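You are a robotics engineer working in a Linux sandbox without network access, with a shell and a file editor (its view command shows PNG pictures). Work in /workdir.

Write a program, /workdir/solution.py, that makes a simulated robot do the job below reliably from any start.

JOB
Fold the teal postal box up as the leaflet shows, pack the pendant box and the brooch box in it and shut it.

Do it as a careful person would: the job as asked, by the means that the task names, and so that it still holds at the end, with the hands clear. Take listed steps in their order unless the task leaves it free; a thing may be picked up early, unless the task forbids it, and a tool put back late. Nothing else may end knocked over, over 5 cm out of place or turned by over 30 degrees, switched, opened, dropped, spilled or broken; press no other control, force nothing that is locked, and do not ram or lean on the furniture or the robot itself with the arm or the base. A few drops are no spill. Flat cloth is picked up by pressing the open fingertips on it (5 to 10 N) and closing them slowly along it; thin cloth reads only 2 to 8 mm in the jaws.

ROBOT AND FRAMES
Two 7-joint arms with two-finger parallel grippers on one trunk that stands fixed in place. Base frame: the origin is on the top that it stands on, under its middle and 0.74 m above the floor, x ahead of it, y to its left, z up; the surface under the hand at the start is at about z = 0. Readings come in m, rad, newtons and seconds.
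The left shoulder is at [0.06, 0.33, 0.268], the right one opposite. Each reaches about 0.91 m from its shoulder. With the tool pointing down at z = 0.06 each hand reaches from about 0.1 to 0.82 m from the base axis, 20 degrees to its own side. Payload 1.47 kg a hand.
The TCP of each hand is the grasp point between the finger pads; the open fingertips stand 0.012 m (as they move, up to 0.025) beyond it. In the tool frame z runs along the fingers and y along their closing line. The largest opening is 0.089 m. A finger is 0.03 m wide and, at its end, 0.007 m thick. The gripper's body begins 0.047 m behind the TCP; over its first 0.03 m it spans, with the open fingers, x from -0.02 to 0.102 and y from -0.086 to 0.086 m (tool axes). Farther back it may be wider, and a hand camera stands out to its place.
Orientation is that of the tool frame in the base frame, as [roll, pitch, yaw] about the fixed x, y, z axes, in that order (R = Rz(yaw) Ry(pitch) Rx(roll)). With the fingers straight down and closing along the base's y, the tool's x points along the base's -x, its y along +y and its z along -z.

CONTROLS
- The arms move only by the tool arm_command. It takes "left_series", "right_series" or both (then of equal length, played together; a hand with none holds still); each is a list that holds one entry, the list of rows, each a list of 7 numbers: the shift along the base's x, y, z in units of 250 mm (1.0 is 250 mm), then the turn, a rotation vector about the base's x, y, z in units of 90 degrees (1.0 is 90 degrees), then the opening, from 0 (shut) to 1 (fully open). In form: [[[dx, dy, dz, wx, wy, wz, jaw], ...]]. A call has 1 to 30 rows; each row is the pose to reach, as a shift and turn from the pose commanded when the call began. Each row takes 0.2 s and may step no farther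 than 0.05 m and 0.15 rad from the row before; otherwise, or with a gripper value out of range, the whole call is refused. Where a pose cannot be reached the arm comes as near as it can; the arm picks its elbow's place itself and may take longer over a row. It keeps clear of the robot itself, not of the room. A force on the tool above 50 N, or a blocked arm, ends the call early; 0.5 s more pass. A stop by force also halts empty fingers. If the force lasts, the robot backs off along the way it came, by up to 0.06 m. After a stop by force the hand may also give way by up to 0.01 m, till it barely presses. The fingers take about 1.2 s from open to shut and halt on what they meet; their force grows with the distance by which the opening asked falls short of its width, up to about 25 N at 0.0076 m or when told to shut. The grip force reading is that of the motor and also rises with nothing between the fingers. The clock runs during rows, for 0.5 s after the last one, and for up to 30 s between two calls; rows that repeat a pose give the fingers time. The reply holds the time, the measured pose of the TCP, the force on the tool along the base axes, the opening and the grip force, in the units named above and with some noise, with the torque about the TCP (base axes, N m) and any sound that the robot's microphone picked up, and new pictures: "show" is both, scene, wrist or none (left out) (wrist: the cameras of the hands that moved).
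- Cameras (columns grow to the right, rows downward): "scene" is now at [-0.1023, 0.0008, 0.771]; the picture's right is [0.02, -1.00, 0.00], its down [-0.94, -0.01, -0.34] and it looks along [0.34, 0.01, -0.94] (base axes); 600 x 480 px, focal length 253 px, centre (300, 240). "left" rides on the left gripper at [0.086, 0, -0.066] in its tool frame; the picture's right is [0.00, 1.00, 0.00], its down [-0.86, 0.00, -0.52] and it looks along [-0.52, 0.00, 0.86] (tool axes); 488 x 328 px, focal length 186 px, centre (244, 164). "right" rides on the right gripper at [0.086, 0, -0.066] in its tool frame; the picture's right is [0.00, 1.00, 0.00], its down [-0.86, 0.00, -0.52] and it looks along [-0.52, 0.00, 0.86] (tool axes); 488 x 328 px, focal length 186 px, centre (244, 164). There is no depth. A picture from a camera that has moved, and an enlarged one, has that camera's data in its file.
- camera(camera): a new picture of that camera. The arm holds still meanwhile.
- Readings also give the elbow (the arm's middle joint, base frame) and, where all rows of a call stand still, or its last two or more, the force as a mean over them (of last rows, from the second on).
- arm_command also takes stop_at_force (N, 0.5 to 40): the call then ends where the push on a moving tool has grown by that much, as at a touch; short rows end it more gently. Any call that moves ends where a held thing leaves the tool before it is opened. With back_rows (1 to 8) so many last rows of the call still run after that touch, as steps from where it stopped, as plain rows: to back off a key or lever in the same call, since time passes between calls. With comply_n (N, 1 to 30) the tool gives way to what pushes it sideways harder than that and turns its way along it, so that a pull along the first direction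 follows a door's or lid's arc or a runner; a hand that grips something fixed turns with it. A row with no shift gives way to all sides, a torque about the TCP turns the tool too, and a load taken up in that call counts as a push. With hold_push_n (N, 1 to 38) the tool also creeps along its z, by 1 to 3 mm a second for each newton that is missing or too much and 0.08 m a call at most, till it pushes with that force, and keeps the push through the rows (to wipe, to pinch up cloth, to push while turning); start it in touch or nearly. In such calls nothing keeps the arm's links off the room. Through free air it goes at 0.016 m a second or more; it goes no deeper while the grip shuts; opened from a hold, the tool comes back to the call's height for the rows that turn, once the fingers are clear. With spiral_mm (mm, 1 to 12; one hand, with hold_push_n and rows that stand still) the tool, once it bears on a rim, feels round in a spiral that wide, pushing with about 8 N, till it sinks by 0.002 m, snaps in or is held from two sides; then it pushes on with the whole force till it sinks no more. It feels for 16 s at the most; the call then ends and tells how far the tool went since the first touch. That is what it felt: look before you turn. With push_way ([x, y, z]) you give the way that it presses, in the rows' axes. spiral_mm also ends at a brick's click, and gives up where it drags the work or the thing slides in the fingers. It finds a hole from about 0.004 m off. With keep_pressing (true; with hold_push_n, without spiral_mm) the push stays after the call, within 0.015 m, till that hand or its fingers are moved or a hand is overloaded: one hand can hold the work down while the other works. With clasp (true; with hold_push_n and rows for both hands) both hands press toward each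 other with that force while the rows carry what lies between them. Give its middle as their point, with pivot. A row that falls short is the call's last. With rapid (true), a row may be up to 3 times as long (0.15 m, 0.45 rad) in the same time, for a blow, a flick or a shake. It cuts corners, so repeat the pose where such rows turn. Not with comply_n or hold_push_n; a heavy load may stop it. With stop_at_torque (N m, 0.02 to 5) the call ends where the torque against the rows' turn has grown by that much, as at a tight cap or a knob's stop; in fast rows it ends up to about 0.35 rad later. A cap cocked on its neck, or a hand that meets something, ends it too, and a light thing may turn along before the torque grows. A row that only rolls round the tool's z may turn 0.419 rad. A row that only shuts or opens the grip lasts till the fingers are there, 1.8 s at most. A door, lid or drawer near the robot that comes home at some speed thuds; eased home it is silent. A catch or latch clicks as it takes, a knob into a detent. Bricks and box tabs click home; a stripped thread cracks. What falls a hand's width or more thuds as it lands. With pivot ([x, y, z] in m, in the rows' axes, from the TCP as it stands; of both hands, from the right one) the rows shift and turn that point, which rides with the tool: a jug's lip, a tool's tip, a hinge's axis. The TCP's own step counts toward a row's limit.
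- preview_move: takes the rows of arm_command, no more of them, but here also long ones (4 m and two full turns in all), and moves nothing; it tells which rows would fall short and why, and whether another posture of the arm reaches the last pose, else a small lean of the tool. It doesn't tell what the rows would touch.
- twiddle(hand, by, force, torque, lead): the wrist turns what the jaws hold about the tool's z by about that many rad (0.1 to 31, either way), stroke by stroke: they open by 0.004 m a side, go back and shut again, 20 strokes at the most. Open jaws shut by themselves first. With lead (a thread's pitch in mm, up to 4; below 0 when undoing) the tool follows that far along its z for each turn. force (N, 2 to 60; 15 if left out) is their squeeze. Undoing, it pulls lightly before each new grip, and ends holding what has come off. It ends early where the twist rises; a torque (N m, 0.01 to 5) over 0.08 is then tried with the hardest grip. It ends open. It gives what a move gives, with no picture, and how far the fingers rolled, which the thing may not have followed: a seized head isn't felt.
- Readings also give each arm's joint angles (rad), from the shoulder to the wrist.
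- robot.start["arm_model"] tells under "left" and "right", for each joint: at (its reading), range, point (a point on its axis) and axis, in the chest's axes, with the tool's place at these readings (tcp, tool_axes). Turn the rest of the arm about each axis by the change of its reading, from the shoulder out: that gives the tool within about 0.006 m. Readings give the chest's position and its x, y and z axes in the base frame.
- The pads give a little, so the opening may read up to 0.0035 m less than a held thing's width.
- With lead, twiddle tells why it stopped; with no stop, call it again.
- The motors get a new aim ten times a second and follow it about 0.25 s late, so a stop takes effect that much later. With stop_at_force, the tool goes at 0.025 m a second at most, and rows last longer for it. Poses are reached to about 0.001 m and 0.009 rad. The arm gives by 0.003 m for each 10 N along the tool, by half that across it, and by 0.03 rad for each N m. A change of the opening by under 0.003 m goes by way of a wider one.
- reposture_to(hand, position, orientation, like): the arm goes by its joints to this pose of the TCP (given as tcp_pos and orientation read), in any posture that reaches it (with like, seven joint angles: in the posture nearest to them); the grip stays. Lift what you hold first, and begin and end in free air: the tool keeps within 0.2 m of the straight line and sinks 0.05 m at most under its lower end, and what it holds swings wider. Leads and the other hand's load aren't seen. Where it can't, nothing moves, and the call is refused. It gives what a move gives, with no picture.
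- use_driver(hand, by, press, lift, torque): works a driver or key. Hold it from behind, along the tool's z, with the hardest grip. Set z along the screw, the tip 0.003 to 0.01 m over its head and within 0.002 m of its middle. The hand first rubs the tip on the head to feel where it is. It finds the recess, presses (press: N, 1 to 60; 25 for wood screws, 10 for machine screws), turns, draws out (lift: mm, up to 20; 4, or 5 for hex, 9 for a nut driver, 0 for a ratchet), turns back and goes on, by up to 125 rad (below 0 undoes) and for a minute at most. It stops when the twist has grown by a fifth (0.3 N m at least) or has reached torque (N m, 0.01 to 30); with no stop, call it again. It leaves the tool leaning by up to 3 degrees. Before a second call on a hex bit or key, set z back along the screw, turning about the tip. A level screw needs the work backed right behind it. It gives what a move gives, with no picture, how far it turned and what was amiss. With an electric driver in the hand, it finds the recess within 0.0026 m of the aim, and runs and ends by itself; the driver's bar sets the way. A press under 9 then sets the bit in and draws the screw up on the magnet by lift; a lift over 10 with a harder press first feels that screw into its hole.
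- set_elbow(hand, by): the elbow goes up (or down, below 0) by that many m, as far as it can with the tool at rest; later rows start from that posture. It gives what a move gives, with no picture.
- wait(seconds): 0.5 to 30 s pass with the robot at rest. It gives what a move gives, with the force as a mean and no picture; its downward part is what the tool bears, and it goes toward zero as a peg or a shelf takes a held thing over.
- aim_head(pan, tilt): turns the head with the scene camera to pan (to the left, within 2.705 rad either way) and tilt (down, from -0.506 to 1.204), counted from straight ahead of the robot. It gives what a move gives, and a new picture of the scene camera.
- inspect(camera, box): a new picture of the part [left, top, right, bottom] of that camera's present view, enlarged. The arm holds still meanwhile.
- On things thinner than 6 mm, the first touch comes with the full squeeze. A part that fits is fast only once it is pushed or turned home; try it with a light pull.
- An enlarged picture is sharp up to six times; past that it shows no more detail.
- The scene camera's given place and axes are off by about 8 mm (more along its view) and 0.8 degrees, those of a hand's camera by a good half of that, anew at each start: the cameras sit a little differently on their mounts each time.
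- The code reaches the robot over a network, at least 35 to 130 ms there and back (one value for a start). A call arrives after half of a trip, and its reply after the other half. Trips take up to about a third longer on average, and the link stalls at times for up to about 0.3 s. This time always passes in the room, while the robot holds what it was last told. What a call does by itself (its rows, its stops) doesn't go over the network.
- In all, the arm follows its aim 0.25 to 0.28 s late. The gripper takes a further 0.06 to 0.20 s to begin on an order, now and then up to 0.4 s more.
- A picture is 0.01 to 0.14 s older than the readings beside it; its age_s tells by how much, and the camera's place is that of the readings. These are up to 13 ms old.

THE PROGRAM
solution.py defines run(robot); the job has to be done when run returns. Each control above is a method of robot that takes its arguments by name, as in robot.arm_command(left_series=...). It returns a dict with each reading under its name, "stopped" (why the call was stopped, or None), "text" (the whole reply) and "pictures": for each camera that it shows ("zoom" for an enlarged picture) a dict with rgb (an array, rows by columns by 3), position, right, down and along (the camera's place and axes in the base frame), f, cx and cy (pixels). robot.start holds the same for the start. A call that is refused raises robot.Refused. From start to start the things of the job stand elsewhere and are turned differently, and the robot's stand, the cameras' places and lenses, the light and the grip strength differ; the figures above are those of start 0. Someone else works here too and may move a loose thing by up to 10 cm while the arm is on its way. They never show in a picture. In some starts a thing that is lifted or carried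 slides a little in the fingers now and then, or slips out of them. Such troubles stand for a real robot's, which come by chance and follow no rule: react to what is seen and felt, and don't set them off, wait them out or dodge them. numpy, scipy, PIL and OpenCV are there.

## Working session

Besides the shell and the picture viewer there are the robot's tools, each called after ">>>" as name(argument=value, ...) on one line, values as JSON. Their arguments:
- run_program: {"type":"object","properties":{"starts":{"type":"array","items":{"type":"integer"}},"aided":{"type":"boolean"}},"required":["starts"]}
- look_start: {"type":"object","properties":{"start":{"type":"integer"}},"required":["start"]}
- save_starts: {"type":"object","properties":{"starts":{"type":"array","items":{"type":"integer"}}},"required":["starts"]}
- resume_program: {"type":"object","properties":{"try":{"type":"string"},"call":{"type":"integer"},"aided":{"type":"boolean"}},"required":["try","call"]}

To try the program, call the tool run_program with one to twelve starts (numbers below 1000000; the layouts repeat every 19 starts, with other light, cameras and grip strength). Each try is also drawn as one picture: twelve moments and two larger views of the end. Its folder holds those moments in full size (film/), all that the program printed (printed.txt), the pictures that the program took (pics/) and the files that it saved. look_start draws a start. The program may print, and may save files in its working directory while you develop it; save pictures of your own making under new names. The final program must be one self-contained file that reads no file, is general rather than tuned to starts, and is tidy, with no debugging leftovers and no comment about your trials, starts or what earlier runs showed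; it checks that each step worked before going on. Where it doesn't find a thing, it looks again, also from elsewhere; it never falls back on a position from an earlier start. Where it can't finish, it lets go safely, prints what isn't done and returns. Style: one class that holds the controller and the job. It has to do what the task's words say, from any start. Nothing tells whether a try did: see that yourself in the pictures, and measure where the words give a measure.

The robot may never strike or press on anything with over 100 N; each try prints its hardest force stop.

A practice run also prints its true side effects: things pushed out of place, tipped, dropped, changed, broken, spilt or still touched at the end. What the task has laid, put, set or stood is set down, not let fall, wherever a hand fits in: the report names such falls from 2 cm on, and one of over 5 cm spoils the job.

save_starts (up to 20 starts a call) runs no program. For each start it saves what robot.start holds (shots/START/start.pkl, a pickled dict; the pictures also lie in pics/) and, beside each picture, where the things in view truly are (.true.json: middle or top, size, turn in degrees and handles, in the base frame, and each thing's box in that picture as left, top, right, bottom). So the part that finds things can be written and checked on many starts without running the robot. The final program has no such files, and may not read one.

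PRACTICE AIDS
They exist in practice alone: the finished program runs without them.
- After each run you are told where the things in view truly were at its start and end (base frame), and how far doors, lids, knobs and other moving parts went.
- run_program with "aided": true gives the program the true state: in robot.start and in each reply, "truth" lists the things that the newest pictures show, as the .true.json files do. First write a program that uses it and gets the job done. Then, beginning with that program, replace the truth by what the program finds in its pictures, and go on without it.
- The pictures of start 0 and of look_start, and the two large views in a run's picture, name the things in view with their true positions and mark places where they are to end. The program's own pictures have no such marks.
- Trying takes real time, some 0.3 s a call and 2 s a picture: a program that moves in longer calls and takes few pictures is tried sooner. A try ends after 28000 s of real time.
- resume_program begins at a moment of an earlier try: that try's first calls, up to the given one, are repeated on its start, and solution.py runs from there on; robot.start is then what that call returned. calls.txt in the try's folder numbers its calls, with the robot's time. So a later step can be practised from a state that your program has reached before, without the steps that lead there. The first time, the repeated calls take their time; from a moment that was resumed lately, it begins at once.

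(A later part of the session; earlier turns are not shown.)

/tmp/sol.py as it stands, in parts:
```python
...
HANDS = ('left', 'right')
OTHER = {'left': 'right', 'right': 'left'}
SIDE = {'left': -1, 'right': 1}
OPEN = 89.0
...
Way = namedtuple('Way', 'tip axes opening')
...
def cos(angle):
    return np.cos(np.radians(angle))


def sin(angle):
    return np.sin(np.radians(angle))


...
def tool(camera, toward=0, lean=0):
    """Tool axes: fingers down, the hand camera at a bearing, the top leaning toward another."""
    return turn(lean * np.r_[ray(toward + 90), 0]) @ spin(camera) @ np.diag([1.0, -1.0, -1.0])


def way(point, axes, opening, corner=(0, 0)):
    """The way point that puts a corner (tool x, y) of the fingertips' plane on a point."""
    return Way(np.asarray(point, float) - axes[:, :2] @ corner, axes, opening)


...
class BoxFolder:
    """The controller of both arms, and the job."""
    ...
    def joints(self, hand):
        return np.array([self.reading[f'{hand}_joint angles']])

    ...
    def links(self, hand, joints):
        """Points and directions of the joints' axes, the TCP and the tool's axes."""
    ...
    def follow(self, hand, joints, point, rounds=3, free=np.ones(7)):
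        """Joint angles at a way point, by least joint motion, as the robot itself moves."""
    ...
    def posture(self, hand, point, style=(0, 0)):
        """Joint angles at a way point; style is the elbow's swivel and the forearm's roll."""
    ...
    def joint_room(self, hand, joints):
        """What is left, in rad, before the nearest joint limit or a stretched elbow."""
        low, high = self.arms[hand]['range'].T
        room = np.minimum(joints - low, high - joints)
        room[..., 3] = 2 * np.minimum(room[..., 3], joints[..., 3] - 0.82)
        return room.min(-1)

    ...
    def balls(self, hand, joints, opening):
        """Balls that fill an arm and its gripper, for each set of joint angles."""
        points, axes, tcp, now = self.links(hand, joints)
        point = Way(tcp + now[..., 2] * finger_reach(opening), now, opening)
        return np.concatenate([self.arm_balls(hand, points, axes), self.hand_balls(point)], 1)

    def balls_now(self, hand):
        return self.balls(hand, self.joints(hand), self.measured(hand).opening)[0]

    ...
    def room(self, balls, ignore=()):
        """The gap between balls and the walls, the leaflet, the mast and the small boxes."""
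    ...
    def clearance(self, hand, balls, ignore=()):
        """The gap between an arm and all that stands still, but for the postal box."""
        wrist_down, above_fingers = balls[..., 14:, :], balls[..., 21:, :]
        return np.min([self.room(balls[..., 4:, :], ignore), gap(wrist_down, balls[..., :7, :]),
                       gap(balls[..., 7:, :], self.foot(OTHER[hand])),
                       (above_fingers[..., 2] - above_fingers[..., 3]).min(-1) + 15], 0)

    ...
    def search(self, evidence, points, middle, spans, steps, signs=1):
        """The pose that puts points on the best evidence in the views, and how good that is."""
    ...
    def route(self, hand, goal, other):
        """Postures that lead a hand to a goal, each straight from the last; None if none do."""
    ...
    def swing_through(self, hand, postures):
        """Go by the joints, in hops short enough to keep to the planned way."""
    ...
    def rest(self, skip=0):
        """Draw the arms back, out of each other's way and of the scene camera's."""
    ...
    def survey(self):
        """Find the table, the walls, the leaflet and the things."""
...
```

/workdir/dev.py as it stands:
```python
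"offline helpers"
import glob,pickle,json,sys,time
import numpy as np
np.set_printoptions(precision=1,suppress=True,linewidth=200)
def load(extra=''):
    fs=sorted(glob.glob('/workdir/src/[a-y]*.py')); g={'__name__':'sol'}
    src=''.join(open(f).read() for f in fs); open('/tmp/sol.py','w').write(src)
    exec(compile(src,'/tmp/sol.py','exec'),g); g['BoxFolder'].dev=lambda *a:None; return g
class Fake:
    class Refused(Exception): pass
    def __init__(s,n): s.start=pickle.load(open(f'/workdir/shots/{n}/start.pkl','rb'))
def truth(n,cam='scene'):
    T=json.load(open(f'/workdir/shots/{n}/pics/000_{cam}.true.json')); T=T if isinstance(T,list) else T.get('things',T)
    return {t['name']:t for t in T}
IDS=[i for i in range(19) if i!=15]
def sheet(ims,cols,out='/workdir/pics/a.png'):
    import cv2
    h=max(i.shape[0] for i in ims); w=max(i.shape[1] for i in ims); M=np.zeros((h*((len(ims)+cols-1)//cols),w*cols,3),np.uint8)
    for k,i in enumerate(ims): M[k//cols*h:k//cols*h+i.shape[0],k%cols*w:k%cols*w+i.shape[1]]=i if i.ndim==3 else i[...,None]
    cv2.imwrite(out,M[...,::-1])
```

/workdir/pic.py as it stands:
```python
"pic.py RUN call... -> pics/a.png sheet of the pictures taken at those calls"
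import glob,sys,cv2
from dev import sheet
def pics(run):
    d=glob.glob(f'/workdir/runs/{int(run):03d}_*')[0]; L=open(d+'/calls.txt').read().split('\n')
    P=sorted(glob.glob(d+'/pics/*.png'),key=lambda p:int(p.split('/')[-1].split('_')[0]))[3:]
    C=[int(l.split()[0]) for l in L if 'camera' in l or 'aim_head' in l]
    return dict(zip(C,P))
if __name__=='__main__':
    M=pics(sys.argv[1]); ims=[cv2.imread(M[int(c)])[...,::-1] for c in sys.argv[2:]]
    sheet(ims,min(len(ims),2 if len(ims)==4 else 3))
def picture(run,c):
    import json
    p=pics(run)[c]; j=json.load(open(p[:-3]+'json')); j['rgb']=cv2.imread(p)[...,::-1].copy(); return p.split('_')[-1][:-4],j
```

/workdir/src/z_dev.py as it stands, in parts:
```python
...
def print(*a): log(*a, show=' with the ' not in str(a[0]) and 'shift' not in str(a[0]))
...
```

```bash
cd /workdir && sed -n 1,400p runs/059_start0/trace.txt | awk '$1>=72 && $1<=102' ; grep -n "^7[5-9] \|^80 " runs/059_start0/calls.txt | cut -c1-220; export OMP_NUM_THREADS=1; python3 - <<'E'
import glob
from pic import *
import cv2
d='runs/059_start0'
L=open(d+'/calls.txt').read().split('\n')
P=sorted(glob.glob(d+'/pics/*.png'),key=lambda p:int(p.split('/')[-1].split('_')[0]))[3:]
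C=[int(l.split()[0]) for l in L if 'camera' in l or 'aim_head' in l]
M=dict(zip(C,P))
sheet([cv2.imread(M[c])[...,::-1] for c in (75,81,136,269)],2)
E
```

```text
74 l [227.8   0.   99.8] w74 [0.3 0.3 0.9] [-0.5  0.1  0.3]
76 l [226.8   0.1  29.4] w74 [-0.2  0.6  1.1] [0.1 0.7 0.2]
77 l [227.1  -0.3  14.7] w74 [-0.6  0.1 -0.8] [ 0.1  0.3 -0.3]
78 l [228.3   1.1  17.9] w0 [0.6 0.8 4.7] [-0.8 -0.3  0.5]
79 l [226.9  -0.3 110.1] w25 [-0.2 -0.2  0.1] [0.7 0.6 0. ]
80 l [226.5   0.3 109.6] w89 [ 0.  -0.3 -0.4] [ 0.5  0.2 -0.8]
85 l [233.1  -8.8 100. ] w73 [-0.4  0.3 -0.1] [-0.5  0.6  0.5]
89 l [231.2 -11.7  99.8] w73 [ 0.1 -0.  -0.5] [-0.6  0.   0.9]
91 l [232.1 -10.7  27.9] w73 [ 0.6  0.4 -1. ] [ 0.1 -0.5  0.1]
92 l [230.9 -11.7   2.9] w73 [ 0.5 -0.5 -0.9] [ 0.3 -0.2 -0.6]
93 l [231.1 -11.8   5.6] w49 [0.8 0.2 0.1] [0.1 0.5 0.3]
94 l [-237.5  303.2   15.3] w49 [-1.1  0.6  0.1] [ 0.1  0.5 -0.2]
95 l [-341.8  478.4   15.1] w49 [ 0.4 -0.1  0.6] [-0.6  0.5  0.3]
96 l [-341.8  478.2   16.1] w49 [-0.2  0.   1. ] [ 1.  -0.2 -0.7]
97 l [-341.9  478.4   13.7] w49 [-0.2  0.5 -0.6] [ 0.7 -0.1 -0.6]
98 l [-342.3  478.7    6.4] w49 [0.2 0.5 0.4] [-0.3 -0.3 -0.8]
99 l [-342.3  478.7    4.6] w56 [ 0.  -0.4 -1.2] [-0.   0.4  0. ]
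100 l [-343.5  478.5  100.3] w62 [ 0.4 -0.7  0.2] [ 0.7 -0.7  0.2]
101 l [-343.5  478.    99.8] w89 [ 0.4  0.2 -0.2] [-0.6 -0.3  0. ]
75:75 118.0 s camera
76:76 119.0 s arm_command
77:77 120.4 s arm_command
78:78 121.8 s arm_command
79:79 123.5 s arm_command
80:80 125.0 s arm_command
```

View /workdir/pics/a.png

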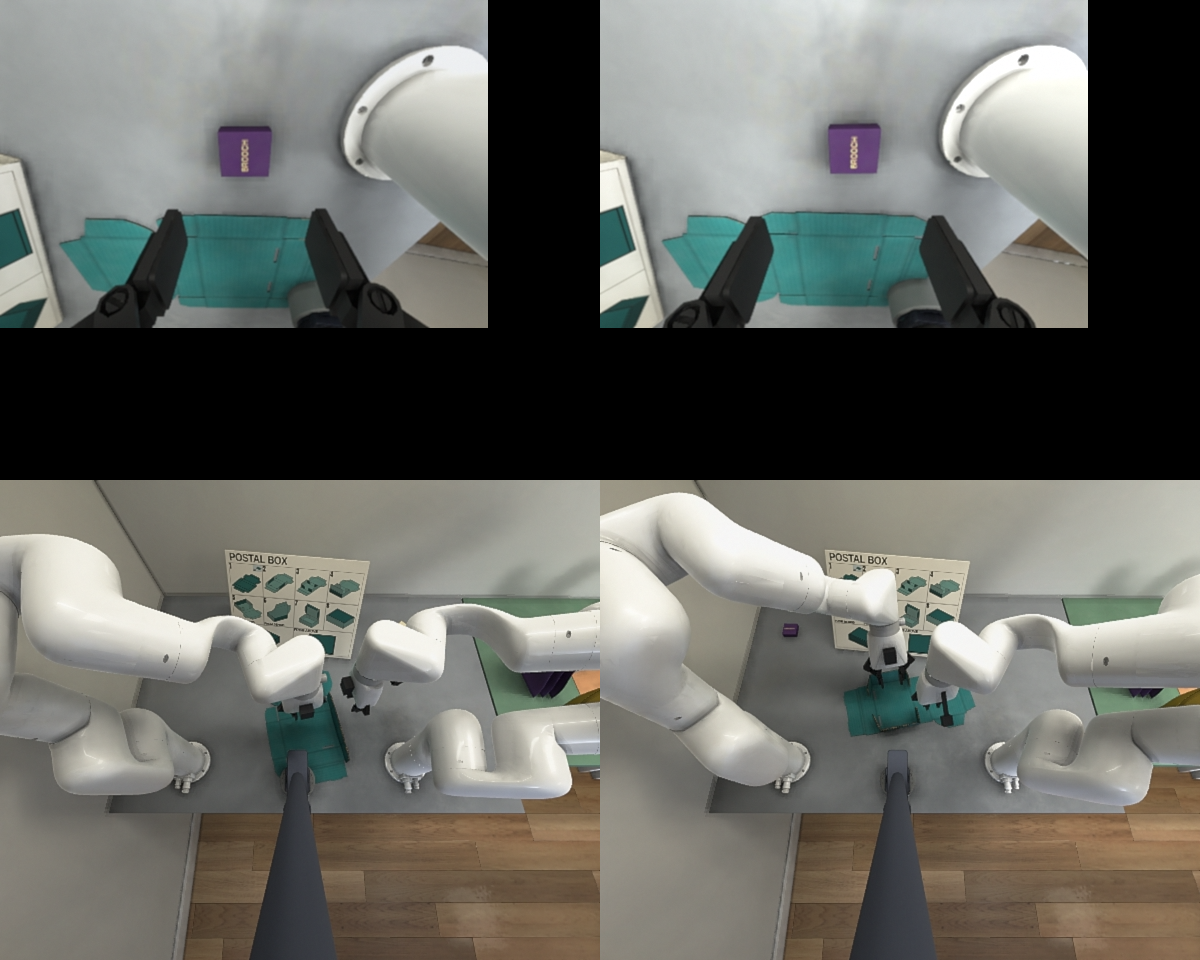

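```bash
cd /workdir && ls runs/059_start0; sed -n '76,78p;91,93p' runs/059_start0/calls.txt; cat > solution.py <<'E'
def run(robot):
    print(robot.start['text'][:400])
    r=robot.arm_command(left_series=[[[0,0,-0.02*i,0,0,0,74/89] for i in (1,2,3,4,5,5)]],stop_at_force=15)
    print(r['stopped'], '|', r['text'][:700])
    r=robot.arm_command(left_series=[[[0,0,0,0,0,0,74/89] for i in (1,2)]],show='both')
    print(r['stopped'], '|', r['text'][:400])
E
```

```text
calls.txt
film
film.png
log.txt
pics
printed.txt
solution.py
trace.txt
76 119.0 s arm_command
77 120.4 s arm_command
78 121.8 s arm_command
91 135.3 s arm_command
92 137.0 s arm_command
93 138.9 s arm_command
```

>>> resume_program(try="059_start0", call=76, aided=true)

```text
start 0: the program ran to its end; ended at 126 s after 2 calls; force stops 0; side effects: none; picture: runs/060_start0/film.png
truly, at the start (base frame, m): teal postal box middle [0.156, -0.037, 0.002], turned -78.0 degrees; pendant box middle [0.247, 0.327, 0.009], turned -158.0 degrees; teal postal box inside top [0.158, -0.037, 0.003], turned -78.0 degrees; brooch box middle [0.206, -0.262, 0.009], turned -75.0 degrees; postal box leaflet middle [0.544, 0.011, 0.133], turned -98.0 degrees; teal postal box lid flap middle [0.396, 0.016, 0.002], turned to 0.0 degrees (shut 90.0, open 0.0); teal postal box left lid wing middle [0.302, 0.096, 0.002], turned to 0.0 degrees (shut 90.0, open 0.0); teal postal box right lid wing middle [0.345, -0.097, 0.002], turned to 0.0 degrees (shut 90.0, open 0.0); teal postal box lid middle [0.321, -0.001, 0.002], turned to -0.0 degrees (shut 90.0, open 0.0); teal postal box right back ear middle [0.264, -0.125, 0.002], turned to 0.0 degrees (shut 90.0, open 0.0); teal postal box left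 back ear middle [0.217, 0.088, 0.002], turned to 0.0 degrees (shut 90.0, open 0.0); teal postal box back wall middle [0.241, -0.019, 0.002], turned to -0.0 degrees (shut 90.0, open 0.0); teal postal box right side middle [0.18, -0.144, 0.002], turned to 0.0 degrees (shut 90.0, open 0.0); teal postal box left side middle [0.133, 0.069, 0.002], turned to 0.0 degrees (shut 90.0, open 0.0); teal postal box right front ear middle [0.093, -0.163, 0.002], turned to -0.0 degrees (shut 90.0, open 0.0)
truly, at the end (base frame, m): teal postal box middle [0.156, -0.037, 0.002], turned -78.0 degrees; pendant box middle [0.551, -0.4, 0.009], turned 135.0 degrees; teal postal box inside top [0.158, -0.037, 0.003], turned -78.0 degrees; brooch box middle [0.206, -0.262, 0.009], turned -75.0 degrees; teal postal box right side middle [0.18, -0.144, 0.002], turned to 0.0 degrees (shut 90.0, open 0.0); teal postal box right back ear middle [0.264, -0.125, 0.002], turned to 0.0 degrees (shut 90.0, open 0.0); teal postal box right front ear middle [0.093, -0.163, 0.002], turned to -0.0 degrees (shut 90.0, open 0.0); postal box leaflet middle [0.551, 0.01, 0.133], turned -96.0 degrees; teal postal box right lid wing middle [0.345, -0.097, 0.002], turned to 0.0 degrees (shut 90.0, open 0.0); teal postal box front wall middle [0.072, -0.056, 0.002], turned to -0.0 degrees (shut 90.0, open 0.0); teal postal box back wall middle [0.241, -0.019, 0.002], turned to -0.0 degrees (shut 90.0, open 0.0); teal postal box lid flap middle [0.396, 0.016, 0.002], turned to 0.0 degrees (shut 90.0, open 0.0); teal postal box wall top middle [0.046, -0.062, 0.002], turned to -0.0 degrees (shut 90.0, open 0.0); teal postal box lid middle [0.321, -0.001, 0.002], turned to -0.0 degrees (shut 90.0, open 0.0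); teal postal box inner wall middle [0.021, -0.067, 0.002], turned to -0.0 degrees (shut 90.0, open 0.0); teal postal box left lid wing middle [0.302, 0.096, 0.002], turned to 0.0 degrees (shut 90.0, open 0.0)
truly, parts that move: teal postal box lid flap turns from 90 (shut) to 0 (open) degrees: 0 at the start, 0 to 0 on the way, 0 at the end; teal postal box left lid wing turns from 90 (shut) to 0 (open) degrees: 0 at the start, 0 to 0 on the way, 0 at the end; teal postal box right lid wing turns from 90 (shut) to 0 (open) degrees: 0 at the start, 0 to 0 on the way, 0 at the end; teal postal box lid turns from 90 (shut) to 0 (open) degrees: -0 at the start, -0 to -0 on the way, -0 at the end; teal postal box right back ear turns from 90 (shut) to 0 (open) degrees: 0 at the start, 0 to 0 on the way, 0 at the end; teal postal box left back ear turns from 90 (shut) to 0 (open) degrees: 0 at the start, 0 to 0 on the way, 0 at the end; teal postal box back wall turns from 90 (shut) to 0 (open) degrees: -0 at the start, -0 to -0 on the way, -0 at the end; teal postal box right side turns from 90 (shut) to 0 (open) degrees: 0 at the start, 0 to 0 on the way, 0 at the end
time: 123.3
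left_tcp_pos: [0.2045, -0.258, 0.0466]
left_orientation: [3.141, 0.0, -1.305]
left_force: [0.6, -0.5, 0.2]
left_ft_torque: [-0.04, -0.01, 0.0]
left_gripper_width: 0.0742
left_finger_force: 0.2
left_joint angles: [1.335, 0.67, -0.005, 1.634, 0.003, 0.836, 0.021]
left_elbow: [0.1124, 0.1142, 0.4613]
right_tcp_pos: [0.4368, -0.0664, 0.2328]
right_orientation: [-3.141, -0.004, -1.484]
righ
None | time: 124.6
left_tcp_pos: [0.2045, -0.259, 0.0318]
left_orientation: [3.141, 0.0, -1.305]
left_force: [0.0, 0.4, 0.0]
left_ft_torque: [-0.02, -0.02, -0.02]
left_gripper_width: 0.0742
left_finger_force: 0.1
left_joint angles: [1.333, 0.7, -0.003, 1.632, 0.002, 0.81, 0.023]
left_elbow: [0.1133, 0.1078, 0.4581]
left hand out of reach, approached as far as the arm can: row 4 (row 4: the arm would meet the robot's body; short by 0.006 m and 0.0 rad)
right_tcp_pos: [0.4368, -0.0665, 0.2328]
right_orientation: [-3.141, -0.004, -1.484]
right_force: [-0.2, 0.1, -0.9]
right_ft_torque: [-0.02, -0.02, 0.0]
right_gripper_width: 0.0889
right_finger_force: 0.0
right_joint angles: [0.602, -0.031, 0.009, 2.0
None | time: 125.6
left_tcp_pos: [0.2045, -0.259, 0.032]
left_orientation: [3.141, 0.0, -1.305]
left_force: [-0.2, -0.1, 0.0]
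left_mean force: [0.15, -0.23, 0.17]
left_ft_torque: [0.0, 0.0, 0.0]
left_gripper_width: 0.0742
left_finger_force: 0.0
left_joint angles: [1.333, 0.7, -0.003, 1.632, 0.003, 0.81, 0.023]
left_elbow: [0.1121, 0.1094, 0.4586]
right_tcp_pos: [0.4368, -0.0664, 0.2328]
right_orientation
```

```bash
cd /workdir && ls runs/059_start0/pics | head -20; sed -n 1,66p runs/059_start0/calls.txt | awk '{printf "%s:%s ", $1, substr($4,1,4)}'; echo; awk '$1<=66' runs/059_start0/trace.txt; grep -c . runs/059_start0/printed.txt
```

```text
000_left.json
000_left.png
000_right.json
000_right.png
000_scene.json
000_scene.png
001_scene.json
001_scene.png
009_scene.json
009_scene.png
013_left.json
013_left.png
018_left.json
018_left.png
025_left.json
025_left.png
030_right.json
030_right.png
035_right.json
035_right.png
1:aim_ 2:repo 3:repo 4:repo 5:repo 6:repo 7:came 8:repo 9:repo 10:repo 11:came 12:repo 13:repo 14:repo 15:came 16:repo 17:repo 18:repo 19:repo 20:came 21:repo 22:repo 23:repo 24:came 25:repo 26:repo 27:repo 28:came 29:repo 30:repo 31:repo 32:came 33:repo 34:repo 35:repo 36:repo 37:came 38:came 39:came 40:repo 41:repo 42:repo 43:repo 44:repo 45:arm_ 46:came 47:repo 48:repo 49:repo 50:arm_ 51:came 52:arm_ 53:arm_ 54:arm_ 55:arm_ 56:arm_ 57:arm_ 58:arm_ 59:arm_ 60:arm_ 61:arm_ 62:arm_ 63:came 64:came 65:repo 66:repo 
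45 r [-339.3  171.2   99.9] w76 [-0.4  0.2  0.7] [ 0.2 -0.  -0.5]
50 r [-336.   166.4  100.5] w76 [ 0.5  0.2 -0.5] [-1.   0.3  0.5]
52 r [-336.5  165.7   30. ] w76 [ 0.6 -0.5 -0.3] [ 0.4 -0.7  0.2]
53 r [-335.3  166.9    3.7] w76 [-0.2  0.2  0.6] [-0.7 -0.5  0.6]
54 r [-335.6  166.9    5.9] w51 [ 0.1 -0.1 -1. ] [-0.4  0.2  0. ]
55 r [252.7 208.   15.4] w51 [ 0.9  0.3 -0.1] [-0.2  0.5  0.7]
56 r [439.3 306.8  13.7] w51 [-0.2  0.6  0.3] [-0.9  0.2 -1. ]
57 r [439.5 306.9  13.6] w51 [-0.4 -0.1 -1. ] [ 0.1  0.3 -0.7]
58 r [439.4 307.   12.6] w51 [ 0.6 -0.3  0.6] [-0.  -0.1 -0.6]
59 r [439.7 307.2   5.9] w51 [ 0.  -0.3 -0.3] [-0.3  0.3  0.7]
60 r [439.5 306.1   4. ] w58 [-0.1  0.1 -0.4] [-0.7 -0.5 -1.1]
61 r [437.4 307.  100.5] w64 [-0.6 -0.2 -0.7] [ 0.3 -0.1 -0.2]
62 r [438.2 307.1 100.2] w89 [-0.2  0.2 -0.3] [-0.7  0.5 -0.7]
2
```

```bash
cd /workdir
cat > solution.py <<'E'
def run(robot):
    for d in ([0,0,-1],[1,0,0],[-1,0,0],[0,1,0],[0,-1,0],[0,0,1]):
        r=robot.preview_move(left_series=[[[*[0.04*i*x for x in d],0,0,0,74/89] for i in range(1,21)]])
        print(d, list(r), r['text'][:900])
E
```

```text
(no output)
```

>>> resume_program(try="059_start0", call=76)

```text
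start 0: the program ran to its end; ended at 124 s after 6 calls; force stops 0; side effects: none; picture: runs/061_start0/film.png
truly, at the start (base frame, m): teal postal box middle [0.156, -0.037, 0.002], turned -78.0 degrees; pendant box middle [0.247, 0.327, 0.009], turned -158.0 degrees; teal postal box inside top [0.158, -0.037, 0.003], turned -78.0 degrees; brooch box middle [0.206, -0.262, 0.009], turned -75.0 degrees; postal box leaflet middle [0.544, 0.011, 0.133], turned -98.0 degrees; teal postal box lid flap middle [0.396, 0.016, 0.002], turned to 0.0 degrees (shut 90.0, open 0.0); teal postal box left lid wing middle [0.302, 0.096, 0.002], turned to 0.0 degrees (shut 90.0, open 0.0); teal postal box right lid wing middle [0.345, -0.097, 0.002], turned to 0.0 degrees (shut 90.0, open 0.0); teal postal box lid middle [0.321, -0.001, 0.002], turned to -0.0 degrees (shut 90.0, open 0.0); teal postal box right back ear middle [0.264, -0.125, 0.002], turned to 0.0 degrees (shut 90.0, open 0.0); teal postal box left back ear middle [0.217, 0.088, 0.002], turned to 0.0 degrees (shut 90.0, open 0.0); teal postal box back wall middle [0.241, -0.019, 0.002], turned to -0.0 degrees (shut 90.0, open 0.0); teal postal box right side middle [0.18, -0.144, 0.002], turned to 0.0 degrees (shut 90.0, open 0.0); teal postal box left side middle [0.133, 0.069, 0.002], turned to 0.0 degrees (shut 90.0, open 0.0); teal postal box right front ear middle [0.093, -0.163, 0.002], turned to -0.0 degrees (shut 90.0, open 0.0)
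truly, at the end (base frame, m): teal postal box middle [0.156, -0.037, 0.002], turned -78.0 degrees; pendant box middle [0.551, -0.4, 0.009], turned 135.0 degrees; teal postal box inside top [0.158, -0.037, 0.003], turned -78.0 degrees; brooch box middle [0.206, -0.262, 0.009], turned -75.0 degrees; teal postal box right side middle [0.18, -0.144, 0.002], turned to 0.0 degrees (shut 90.0, open 0.0); teal postal box right back ear middle [0.264, -0.125, 0.002], turned to 0.0 degrees (shut 90.0, open 0.0); teal postal box right front ear middle [0.093, -0.163, 0.002], turned to -0.0 degrees (shut 90.0, open 0.0); postal box leaflet middle [0.551, 0.01, 0.133], turned -96.0 degrees; teal postal box right lid wing middle [0.345, -0.097, 0.002], turned to 0.0 degrees (shut 90.0, open 0.0); teal postal box front wall middle [0.072, -0.056, 0.002], turned to -0.0 degrees (shut 90.0, open 0.0); teal postal box back wall middle [0.241, -0.019, 0.002], turned to -0.0 degrees (shut 90.0, open 0.0); teal postal box lid flap middle [0.396, 0.016, 0.002], turned to 0.0 degrees (shut 90.0, open 0.0); teal postal box wall top middle [0.046, -0.062, 0.002], turned to -0.0 degrees (shut 90.0, open 0.0); teal postal box lid middle [0.321, -0.001, 0.002], turned to -0.0 degrees (shut 90.0, open 0.0); teal postal box inner wall middle [0.021, -0.067, 0.002], turned to -0.0 degrees (shut 90.0, open 0.0); teal postal box left lid wing middle [0.302, 0.096, 0.002], turned to 0.0 degrees (shut 90.0, open 0.0)
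truly, parts that move: teal postal box lid flap turns from 90 (shut) to 0 (open) degrees: 0 at the start, 0 to 0 on the way, 0 at the end; teal postal box left lid wing turns from 90 (shut) to 0 (open) degrees: 0 at the start, 0 to 0 on the way, 0 at the end; teal postal box right lid wing turns from 90 (shut) to 0 (open) degrees: 0 at the start, 0 to 0 on the way, 0 at the end; teal postal box lid turns from 90 (shut) to 0 (open) degrees: -0 at the start, -0 to -0 on the way, -0 at the end; teal postal box right back ear turns from 90 (shut) to 0 (open) degrees: 0 at the start, 0 to 0 on the way, 0 at the end; teal postal box left back ear turns from 90 (shut) to 0 (open) degrees: 0 at the start, 0 to 0 on the way, 0 at the end; teal postal box back wall turns from 90 (shut) to 0 (open) degrees: -0 at the start, -0 to -0 on the way, -0 at the end; teal postal box right side turns from 90 (shut) to 0 (open) degrees: 0 at the start, 0 to 0 on the way, 0 at the end
[0, 0, -1] ['stopped', 'text', 'left hand would fall short', 'pictures'] left hand would fall short: row 3, 4, 5, 6, 7 (row 3: the arm would meet the robot's body; short by 0.01 m and 0.0 rad; another posture of the arm reaches the last pose)
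[1, 0, 0] ['stopped', 'text', 'every row is in reach', 'pictures'] every row is in reach
[-1, 0, 0] ['stopped', 'text', 'left hand would fall short', 'pictures'] left hand would fall short: row 2, 3, 4, 5, 6, 7, 8, 9, 10, 11, 12, 13, 14, 15, 16, 17, 18, 19, 20 (row 2: the arm would meet the robot's body; short by 0.006 m and 0.0 rad; no clear posture reaches the last pose from here)
[0, 1, 0] ['stopped', 'text', 'every row is in reach', 'pictures'] every row is in reach
[0, -1, 0] ['stopped', 'text', 'left hand would fall short', 'pictures'] left hand would fall short: row 3, 4, 5, 6, 7, 8, 9, 10, 11, 12, 13, 14, 15, 16, 17, 18, 19, 20 (row 3: the arm would meet the robot's body; short by 0.01 m and 0.0 rad; no clear posture reaches the last pose from here)
[0, 0, 1] ['stopped', 'text', 'left hand would fall short', 'pictures'] left hand would fall short: row 18, 19, 20 (row 18: the arm would meet the other arm; short by 0.006 m and 0.0 rad; no clear posture reaches the last pose from here; it does with the tool turned by [0.07, -0.244, 0.0] rad about the base axes)
```

```bash
cd /workdir && cat src/[a-y]*.py > solution.py && cat >> solution.py <<'E'

import pickle
BoxFolder.dev = lambda *a: None
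def run(robot):
    g = BoxFolder(robot); g.survey(); out = []; rng = np.random.default_rng(0)
    for hand in HANDS:
        s = SIDE[hand]
        g.rest()
        far, _ = g.posture(OTHER[hand], way((330, 470 * s, 330), tool(0), OPEN))
        r = g.route(OTHER[hand], far[0], g.balls_now(hand))
        if r is not None: g.swing_through(OTHER[hand], r)
        for x, y, z, cam in ((260, 200, 120, 0), (260, 0, 120, 90), (260, -150, 120, 0), (260, -150, 120, 180), (200, 100, 120, -90), (300, 330, 120, 90), (240, -100, 250, -90)):
            q, ok = g.posture(hand, way((x, -s * y, z), tool(cam), OPEN))
            r = g.route(hand, q[0], g.balls_now(OTHER[hand])) if ok[0] and g.joint_room(hand, q)[0] > .1 else None
            if r is None: print('skip', hand, x, y); continue
            g.swing_through(hand, r)
            for k in range(22):
                target = np.array([rng.uniform(-100, 100), rng.uniform(-400, 400), rng.uniform(20, 160)])
                d = target - g.aim[hand].tip; d *= 10 / np.linalg.norm(d)
                w = rng.normal(size=3) * [.4, .4, 1]
                t = robot.preview_move(**{hand + '_series': [[[*(d * i / 250), *(w * i / 90), 1] for i in range(1, 31)]]})['text']
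                out.append((hand, g.joints(hand)[0], g.joints(OTHER[hand])[0], d, w, t))
    pickle.dump((out, {k: robot.start[k] for k in robot.start if k != 'pictures'}), open('probe.pkl', 'wb'))
    print(len(out))
E
```

```text
(no output)
```

>>> run_program(starts=[18], aided=true)

```text
start 18: the program ran to its end; ended at 110 s after 345 calls; force stops 0; side effects: none; picture: runs/062_start18/film.png
truly, at the start (base frame, m): teal postal box middle [0.188, -0.045, 0.002], turned 101.0 degrees; pendant box middle [0.24, -0.261, 0.009], turned -153.0 degrees; teal postal box inside top [0.186, -0.045, 0.003], turned 101.0 degrees; brooch box middle [0.301, 0.28, 0.009], turned 22.0 degrees; teal postal box left front ear middle [0.297, -0.135, 0.002], turned to -0.0 degrees (shut 90.0, open 0.0); teal postal box inner wall middle [0.324, -0.018, 0.002], turned to -0.0 degrees (shut 90.0, open 0.0); teal postal box right front ear middle [0.255, 0.079, 0.002], turned to -0.0 degrees (shut 90.0, open 0.0); teal postal box wall top middle [0.299, -0.023, 0.002], turned to -0.0 degrees (shut 90.0, open 0.0); teal postal box front wall middle [0.273, -0.028, 0.002], turned to -0.0 degrees (shut 90.0, open 0.0); teal postal box left side middle [0.209, -0.152, 0.002], turned to 0.0 degrees (shut 90.0, open 0.0); teal postal box right side middle [0.167, 0.062, 0.002], turned to 0.0 degrees (shut 90.0, open 0.0); teal postal box left back ear middle [0.125, -0.169, 0.002], turned to 0.0 degrees (shut 90.0, open 0.0); teal postal box back wall middle [0.103, -0.062, 0.002], turned to -0.0 degrees (shut 90.0, open 0.0); teal postal box right back ear middle [0.082, 0.045, 0.002], turned to 0.0 degrees (shut 90.0, open 0.0)
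truly, at the end (base frame, m): teal postal box middle [0.188, -0.045, 0.002], turned 101.0 degrees; pendant box middle [0.24, -0.261, 0.009], turned -153.0 degrees; teal postal box inside top [0.186, -0.045, 0.003], turned 101.0 degrees; brooch box middle [0.301, 0.28, 0.009], turned 22.0 degrees; teal postal box right front ear middle [0.255, 0.079, 0.002], turned to -0.0 degrees (shut 90.0, open 0.0); teal postal box right side middle [0.167, 0.062, 0.002], turned to 0.0 degrees (shut 90.0, open 0.0); teal postal box front wall middle [0.273, -0.028, 0.002], turned to -0.0 degrees (shut 90.0, open 0.0); teal postal box wall top middle [0.299, -0.023, 0.002], turned to -0.0 degrees (shut 90.0, open 0.0); teal postal box inner wall middle [0.324, -0.018, 0.002], turned to -0.0 degrees (shut 90.0, open 0.0); teal postal box right back ear middle [0.082, 0.045, 0.002], turned to 0.0 degrees (shut 90.0, open 0.0); teal postal box back wall middle [0.103, -0.062, 0.002], turned to -0.0 degrees (shut 90.0, open 0.0); teal postal box left front ear middle [0.297, -0.135, 0.002], turned to -0.0 degrees (shut 90.0, open 0.0); teal postal box right lid wing middle [0.001, 0.019, 0.002], turned to 0.0 degrees (shut 90.0, open 0.0); teal postal box left side middle [0.209, -0.152, 0.002], turned to 0.0 degrees (shut 90.0, open 0.0); teal postal box lid middle [0.023, -0.078, 0.002], turned to -0.0 degrees (shut 90.0, open 0.0); teal postal box left back ear middle [0.125, -0.169, 0.002], turned to 0.0 degrees (shut 90.0, open 0.0)
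truly, parts that move: teal postal box left front ear turns from 90 (shut) to 0 (open) degrees: -0 at the start, -0 to -0 on the way, -0 at the end; teal postal box inner wall turns from 90 (shut) to 0 (open) degrees: -0 at the start, -0 to -0 on the way, -0 at the end; teal postal box right front ear turns from 90 (shut) to 0 (open) degrees: -0 at the start, -0 to -0 on the way, -0 at the end; teal postal box wall top turns from 90 (shut) to 0 (open) degrees: -0 at the start, -0 to -0 on the way, -0 at the end; teal postal box front wall turns from 90 (shut) to 0 (open) degrees: -0 at the start, -0 to -0 on the way, -0 at the end; teal postal box left side turns from 90 (shut) to 0 (open) degrees: 0 at the start, 0 to 0 on the way, 0 at the end; teal postal box right side turns from 90 (shut) to 0 (open) degrees: 0 at the start, 0 to 0 on the way, 0 at the end; teal postal box left back ear turns from 90 (shut) to 0 (open) degrees: 0 at the start, 0 to 0 on the way, 0 at the end
308
```

```bash
cd /workdir && export OMP_NUM_THREADS=1 && cat > t7.py <<'E'
from dev import *; import re
S=load(); out,start=pickle.load(open('runs/062_start18/probe.pkl','rb'))
r=Fake(18); g=S['BoxFolder'](r); Way=S['Way']; data=[]
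for hand,q,qo,d,w,t in out:
    _,_,tcp,ax=g.links(hand,q[None]); m=re.search(r'\(row (\d+): ([^;]*); short by ([\d.]+) m',t)
    n=int(m[1]) if m else 31; Q=[q[None]]
    for i in range(1,min(n,30)+1):
        a=S['turn'](w*i)@ax[0]; Q.append(g.follow(hand,Q[-1],Way((tcp[0]+d*i+a[:,2]*S['finger_reach'](89))[None],a[None],89))[0])
    data.append((hand,np.concatenate(Q),m and m[2],m and float(m[3]),qo))
pickle.dump(data,open('/tmp/probe.pkl','wb'))
from collections import Counter; print(Counter(x[2] for x in data))
for hand,Q,why,sh,qo in data:
    if why and 'body' in why:
        b=g.balls(hand,Q[-1:],89)[0]; x,y,z=b[:,:3].T
        mast=np.min([np.hypot(x+0.275*np.maximum(z-120,0),y)-22,np.maximum(np.hypot(x,y)-52,z-100),S['block_distance'](b[:,:3],(-20,0,105),(92,26,17))],0)-b[:,3]
        foot=np.array([S['gap'](k[None],g.foot(S['OTHER'][hand])) for k in b]); own=np.array([S['gap'](k[None],b[:7]) if i>=14 else 999 for i,k in enumerate(b)])
        print(hand[0],sh,'mast %.0f(%d) foot %.0f(%d) own %.0f(%d)'%(mast.min(),mast.argmin(),foot.min(),foot.argmin(),own.min(),own.argmin()),g.links(hand,Q[-1:])[2][0].round(),end='\n')
E
python3 t7.py | awk 'NR==1 || NR%3==0'
```

```text
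Counter({"the arm would meet the robot's body": 119, None: 106, 'the arm would meet the other arm': 60, 'joint 2, 4 at its end (1 is at the shoulder)': 17, 'joint 4, 7 at its end (1 is at the shoulder)': 2, 'joint 4 at its end (1 is at the shoulder)': 2, 'joint 1, 2, 4 at its end (1 is at the shoulder)': 1, 'joint 2, 7 at its end (1 is at the shoulder)': 1})
l 0.011 mast 160(4) foot 446(22) own -1(21) [150. 247. 145.]
l 0.004 mast 156(4) foot 449(22) own 12(14) [172. 248. 138.]
l 0.008 mast -12(33) foot 271(34) own 88(14) [-1. 63. 54.]
l 0.004 mast 87(21) foot 391(21) own 12(35) [141. 172. 137.]
l 0.011 mast 107(21) foot 401(33) own 4(35) [110. 174. 121.]
l 0.006 mast 129(33) foot 404(34) own 5(35) [100. 190. 158.]
l 0.008 mast -4(17) foot 175(34) own 169(35) [ 51. -16. 147.]
l 0.012 mast -25(21) foot 84(22) own 213(14) [  20. -105.   19.]
l 0.01 mast -11(16) foot 98(22) own 228(14) [ -10. -115.   33.]
l 0.006 mast -25(18) foot 128(35) own 213(14) [ 65. -58.  85.]
l 0.004 mast -10(32) foot 72(17) own 226(14) [   7. -163.   76.]
l 0.009 mast -13(36) foot 187(21) own 152(14) [ 19.  -7. 143.]
l 0.009 mast -7(24) foot 192(35) own 132(14) [ 33.  34. 120.]
l 0.005 mast -21(35) foot 263(35) own 106(14) [-38. 104. 164.]
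l 0.003 mast 96(35) foot 384(35) own -9(14) [ 91. 215. 113.]
l 0.007 mast -11(18) foot 130(35) own 179(14) [ 70. -22. 108.]
l 0.005 mast -11(32) foot 302(32) own 8(35) [ 61. 150. 141.]
l 0.006 mast 138(5) foot 461(4) own 19(14) [221. 340. 133.]
l 0.008 mast 138(5) foot 461(4) own 11(21) [202. 347. 141.]
l 0.007 mast 128(5) foot 456(5) own 11(21) [212. 349. 139.]
r 0.01 mast 72(21) foot 373(21) own 8(14) [  91. -182.  129.]
r 0.004 mast -11(25) foot 270(32) own 51(14) [ 11. -93.  29.]
r 0.009 mast 153(4) foot 459(21) own -6(14) [ 156. -250.  100.]
r 0.011 mast -20(21) foot 284(21) own 54(14) [ -3. -95.  67.]
r 0.009 mast 98(22) foot 383(22) own 8(21) [  93. -185.  144.]
r 0.012 mast -26(17) foot 112(35) own 192(14) [70. 45. 86.]
r 0.003 mast 9(33) foot 87(35) own 210(14) [  3.  83. 146.]
r 0.004 mast -13(18) foot 130(35) own 202(14) [-11.  86. 101.]
r 0.012 mast -34(23) foot 133(22) own 136(14) [43. 74. 63.]
r 0.004 mast -13(35) foot 138(32) own 213(14) [ 76.  14. 114.]
r 0.012 mast -27(18) foot 231(33) own 113(14) [ 70. -10. 108.]
r 0.012 mast -18(22) foot 222(34) own 128(35) [ 59. -25. 136.]
r 0.006 mast 94(33) foot 381(34) own 5(35) [  97. -179.  127.]
r 0.007 mast -22(17) foot 255(33) own 108(14) [ 14. -34.  99.]
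r 0.008 mast -11(33) foot 262(32) own 97(35) [  2. -84. 107.]
r 0.007 mast 143(4) foot 462(4) own 10(21) [ 210. -327.  138.]
r 0.007 mast 141(35) foot 420(35) own 6(21) [ 163. -270.  120.]
r 0.006 mast -22(22) foot 190(34) own 156(14) [ 65.  25. 117.]
r 0.012 mast 2(35) foot 128(34) own 215(14) [ 37.  82. 118.]
r 0.005 mast -11(22) foot 194(33) own 149(14) [ 79.  23. 153.]
```

```bash
cd /workdir && export OMP_NUM_THREADS=1 && cat > /tmp/a.py <<'E'
import sys; sys.path.insert(0,'/workdir')
from dev import *
S=load(); g=S['BoxFolder'](Fake(18)); data=pickle.load(open('/tmp/probe.pkl','rb')); O=S['OTHER']
def pair(a,b):
    D=np.linalg.norm(a[:,None,:3]-b[None,:,:3],axis=-1)-a[:,None,3]-b[None,:,3]; i,j=np.unravel_index(D.argmin(),D.shape); return int(D.min()),int(i),int(j)
L=[];M=[]
for hand,Q,why,sh,qo in data:
    b=g.balls(hand,Q[-1:],89)[0]; o=g.balls(O[hand],qo[None],89)[0]
    if why and 'other' in why: L.append(pair(b,o))
    if why and 'body' in why:
        c=g.clearance(hand,b[None])[0]
        if c>10: M.append((int(c),pair(b[14:],b[:7]),pair(b,g.foot(O[hand])),sh))
print(sorted(L)); print(*M,sep='\n')
g=S['BoxFolder'](Fake(0))
b=g.balls('left',np.array([[1.333, 0.7, -0.003, 1.632, 0.002, 0.81, 0.023]]),74)[0]
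print(g.clearance('left',b[None]),pair(b,g.foot('right')),b[7:17].round())
o=g.balls('right',np.array([[0.602, -0.031, 0.009, 2.0,0,1,0]]),89)[0]; print(pair(b,o[:8]),o[:8].round())
E
python3 /tmp/a.py
```

```text
[(-23, 35, 4), (-19, 32, 5), (-19, 35, 4), (-16, 35, 4), (-15, 31, 5), (-15, 35, 4), (-14, 30, 4), (-14, 30, 4), (-14, 35, 4), (-13, 30, 4), (-13, 34, 4), (-13, 34, 4), (-13, 35, 4), (-13, 35, 4), (-13, 36, 4), (-12, 29, 4), (-12, 30, 4), (-12, 32, 5), (-12, 36, 4), (-12, 36, 4), (-11, 29, 4), (-11, 30, 4), (-11, 30, 4), (-11, 32, 5), (-11, 33, 4), (-11, 35, 4), (-11, 35, 4), (-10, 31, 4), (-9, 22, 4), (-9, 27, 4), (-9, 32, 5), (-9, 35, 4), (-8, 24, 4), (-8, 32, 5), (-8, 32, 5), (-8, 34, 4), (-7, 30, 4), (-7, 30, 4), (-7, 34, 4), (-7, 34, 4), (-7, 34, 4), (-7, 35, 4), (-6, 22, 4), (-6, 29, 4), (-6, 30, 4), (-5, 30, 4), (-5, 32, 5), (-5, 33, 4), (-5, 34, 4), (-5, 34, 4), (-3, 32, 5), (-3, 33, 4), (-3, 34, 4), (-1, 31, 5), (-1, 33, 4), (0, 34, 5), (2, 21, 4), (2, 30, 4), (5, 30, 4), (5, 32, 5)]
(11, (11, 0, 3), (448, 22, 3), 0.004)
(11, (11, 7, 2), (384, 22, 3), 0.008)
(12, (12, 21, 2), (390, 21, 3), 0.004)
(12, (12, 7, 2), (463, 4, 4), 0.004)
(18, (18, 0, 3), (461, 4, 4), 0.006)
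(14, (14, 0, 3), (461, 4, 4), 0.01)
(10, (10, 7, 2), (461, 4, 4), 0.008)
(12, (12, 7, 2), (466, 4, 4), 0.007)
(10, (10, 7, 2), (455, 5, 4), 0.007)
(12, (12, 8, 2), (389, 32, 4), 0.008)
(20, (20, 0, 3), (357, 33, 4), 0.008)
(10, (10, 7, 2), (460, 5, 4), 0.009)
(12, (12, 0, 3), (460, 35, 4), 0.009)
(13, (13, 7, 2), (463, 4, 4), 0.004)
[29.9] (29, 22, 1) [[  96.  183.  447.   52.]
 [ 114.  107.  458.   56.]
 [ 187.  125.  458.   60.]
 [ 173.   13.  464.   58.]
 [ 150.  -38.  423.   46.]
 [ 158.  -73.  388.   46.]
 [ 167. -108.  354.   46.]
 [ 210. -135.  320.   44.]
 [ 239. -172.  278.   42.]
 [ 186. -185.  278.   42.]]
(31, 22, 0) [[  60. -330.   23.   62.]
 [  60. -330.   98.   52.]
 [  60. -330.  178.   54.]
 [  60. -330.  268.   58.]
 [  12. -260.  268.   56.]
 [  15. -270.  356.   58.]
 [  42. -312.  414.   58.]
 [  54. -334.  502.   52.]]
```

```bash
cd /workdir && cat src/[a-y]*.py > solution.py && cat >> solution.py <<'E'

import pickle
BoxFolder.dev = lambda *a: None
def run(robot):
    g = BoxFolder(robot); g.survey(); out = []; rng = np.random.default_rng(0)
    for hand in HANDS:
        s = SIDE[hand]
        g.rest()
        far, _ = g.posture(OTHER[hand], way((430, 370 * s, 330), tool(0), OPEN))
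        r = g.route(OTHER[hand], far[0], g.balls_now(hand))
        if r is not None: g.swing_through(OTHER[hand], r)
        for cam in (0, 45, 90, 135, -45, -90, -135, 180):
            q, ok = g.posture(hand, way((260, s * 100, 120), tool(cam), OPEN))
            r = g.route(hand, q[0], g.balls_now(OTHER[hand])) if ok[0] and g.joint_room(hand, q)[0] > .1 else None
            if r is None: print('skip', hand, cam); continue
            g.swing_through(hand, r)
            for z in (5, 40, 90):
              for b in (0, 35, 65, 90):
                u = np.r_[cos(b), -s * sin(b), 0]
                p0 = np.array([60, 330 * s, z]) + 240 * u - g.aim[hand].tip
                rows = [p0 - 6 * i * u for i in range(30)]
                t = robot.preview_move(**{hand + '_series': [[[*(p / 250), 0, 0, 0, 1] for p in rows]]})['text']
                out.append((hand, g.joints(hand)[0], g.joints(OTHER[hand])[0], rows, (cam, z, b), t))
    pickle.dump(out, open('probe.pkl', 'wb'))
    print(len(out))
E
```

```text
(no output)
```

>>> run_program(starts=[18], aided=true)

```text
start 18: the program ran to its end; ended at 95 s after 228 calls; force stops 0; side effects: none; picture: runs/063_start18/film.png
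truly, at the start (base frame, m): teal postal box middle [0.188, -0.045, 0.002], turned 101.0 degrees; pendant box middle [0.24, -0.261, 0.009], turned -153.0 degrees; teal postal box inside top [0.186, -0.045, 0.003], turned 101.0 degrees; brooch box middle [0.301, 0.28, 0.009], turned 22.0 degrees; teal postal box left front ear middle [0.297, -0.135, 0.002], turned to -0.0 degrees (shut 90.0, open 0.0); teal postal box inner wall middle [0.324, -0.018, 0.002], turned to -0.0 degrees (shut 90.0, open 0.0); teal postal box right front ear middle [0.255, 0.079, 0.002], turned to -0.0 degrees (shut 90.0, open 0.0); teal postal box wall top middle [0.299, -0.023, 0.002], turned to -0.0 degrees (shut 90.0, open 0.0); teal postal box front wall middle [0.273, -0.028, 0.002], turned to -0.0 degrees (shut 90.0, open 0.0); teal postal box left side middle [0.209, -0.152, 0.002], turned to 0.0 degrees (shut 90.0, open 0.0); teal postal box right side middle [0.167, 0.062, 0.002], turned to 0.0 degrees (shut 90.0, open 0.0); teal postal box left back ear middle [0.125, -0.169, 0.002], turned to 0.0 degrees (shut 90.0, open 0.0); teal postal box back wall middle [0.103, -0.062, 0.002], turned to -0.0 degrees (shut 90.0, open 0.0); teal postal box right back ear middle [0.082, 0.045, 0.002], turned to 0.0 degrees (shut 90.0, open 0.0)
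truly, at the end (base frame, m): teal postal box middle [0.188, -0.045, 0.002], turned 101.0 degrees; pendant box middle [0.24, -0.261, 0.009], turned -153.0 degrees; teal postal box inside top [0.186, -0.045, 0.003], turned 101.0 degrees; brooch box middle [0.301, 0.28, 0.009], turned 22.0 degrees; teal postal box right front ear middle [0.255, 0.079, 0.002], turned to -0.0 degrees (shut 90.0, open 0.0); teal postal box right side middle [0.167, 0.062, 0.002], turned to 0.0 degrees (shut 90.0, open 0.0); teal postal box front wall middle [0.273, -0.028, 0.002], turned to -0.0 degrees (shut 90.0, open 0.0); teal postal box wall top middle [0.299, -0.023, 0.002], turned to -0.0 degrees (shut 90.0, open 0.0); teal postal box inner wall middle [0.324, -0.018, 0.002], turned to -0.0 degrees (shut 90.0, open 0.0); teal postal box right back ear middle [0.082, 0.045, 0.002], turned to 0.0 degrees (shut 90.0, open 0.0); teal postal box back wall middle [0.103, -0.062, 0.002], turned to -0.0 degrees (shut 90.0, open 0.0); teal postal box left front ear middle [0.297, -0.135, 0.002], turned to -0.0 degrees (shut 90.0, open 0.0); teal postal box left side middle [0.209, -0.152, 0.002], turned to 0.0 degrees (shut 90.0, open 0.0); teal postal box lid middle [0.023, -0.078, 0.002], turned to -0.0 degrees (shut 90.0, open 0.0); teal postal box left back ear middle [0.125, -0.169, 0.002], turned to 0.0 degrees (shut 90.0, open 0.0); teal postal box left lid wing middle [0.039, -0.175, 0.002], turned to 0.0 degrees (shut 90.0, open 0.0)
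truly, parts that move: teal postal box left front ear turns from 90 (shut) to 0 (open) degrees: -0 at the start, -0 to -0 on the way, -0 at the end; teal postal box inner wall turns from 90 (shut) to 0 (open) degrees: -0 at the start, -0 to -0 on the way, -0 at the end; teal postal box right front ear turns from 90 (shut) to 0 (open) degrees: -0 at the start, -0 to -0 on the way, -0 at the end; teal postal box wall top turns from 90 (shut) to 0 (open) degrees: -0 at the start, -0 to -0 on the way, -0 at the end; teal postal box front wall turns from 90 (shut) to 0 (open) degrees: -0 at the start, -0 to -0 on the way, -0 at the end; teal postal box left side turns from 90 (shut) to 0 (open) degrees: 0 at the start, 0 to 0 on the way, 0 at the end; teal postal box right side turns from 90 (shut) to 0 (open) degrees: 0 at the start, 0 to 0 on the way, 0 at the end; teal postal box left back ear turns from 90 (shut) to 0 (open) degrees: 0 at the start, 0 to 0 on the way, 0 at the end
192
```

```bash
cd /workdir && export OMP_NUM_THREADS=1 && cat > /tmp/a.py <<'E'
import sys,re; sys.path.insert(0,'/workdir')
from dev import *
S=load(); g=S['BoxFolder'](Fake(18)); O=S['OTHER']; Way=S['Way']
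out=pickle.load(open('runs/063_start18/probe.pkl','rb'))
def pair(a,b):
    D=np.linalg.norm(a[:,None,:3]-b[None,:,:3],axis=-1)-a[:,None,3]-b[None,:,3]; i,j=np.unravel_index(D.argmin(),D.shape); return int(D.min()),int(i),int(j)
R={}
for hand,q,qo,rows,key,t in out:
    m=re.search(r'\(row (\d+): ([^;]*); short by ([\d.]+) m',t)
    if not m or 'meet' not in m[2]: continue
    _,_,tcp,ax=g.links(hand,q[None]); Q=q[None]
    for p in [rows[0]*k/6 for k in range(1,7)]+rows[:int(m[1])]:
        Q=g.follow(hand,Q,Way((tcp[0]+p+ax[0,:,2]*S['finger_reach'](89))[None],ax,89))[0]
    b=g.balls(hand,Q,89)[0]
    if 'body' in m[2]: R.setdefault((hand[0],key[0],key[1]),[]).append((key[2],pair(b,g.foot(O[hand])),int(g.room(b[None,4:])[0])))
for k,v in R.items():
    if k[0]=='l': print(k,*[f'{b}:{p}' if r>0 else f'{b}:mast' for b,p,r in v])
E
python3 /tmp/a.py
```

```text
('l', 45, 5) 90:mast
('l', 45, 40) 90:mast
('l', 45, 90) 0:(19, 23, 3)
('l', 90, 5) 0:(27, 21, 0)
('l', 90, 40) 0:(20, 21, 2)
('l', 90, 90) 0:(14, 21, 2)
('l', 135, 5) 35:(23, 21, 1) 90:mast
('l', 135, 40) 35:(17, 21, 2) 90:mast
('l', 135, 90) 0:(4, 35, 3) 35:(17, 21, 2) 90:mast
('l', -45, 5) 35:(22, 22, 0)
('l', -45, 40) 35:(17, 22, 1)
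('l', -45, 90) 0:(18, 24, 3) 35:(16, 22, 2)
('l', -90, 5) 0:(27, 22, 0)
('l', -90, 40) 0:(20, 22, 2)
('l', -90, 90) 0:(14, 22, 2)
('l', -135, 5) 35:(11, 35, 2) 90:mast
('l', -135, 40) 35:(11, 35, 2) 90:mast
('l', -135, 90) 0:(4, 35, 3)
('l', 180, 5) 0:(14, 35, 2)
('l', 180, 40) 0:(7, 35, 2)
('l', 180, 90) 35:(-6, 35, 3)
```

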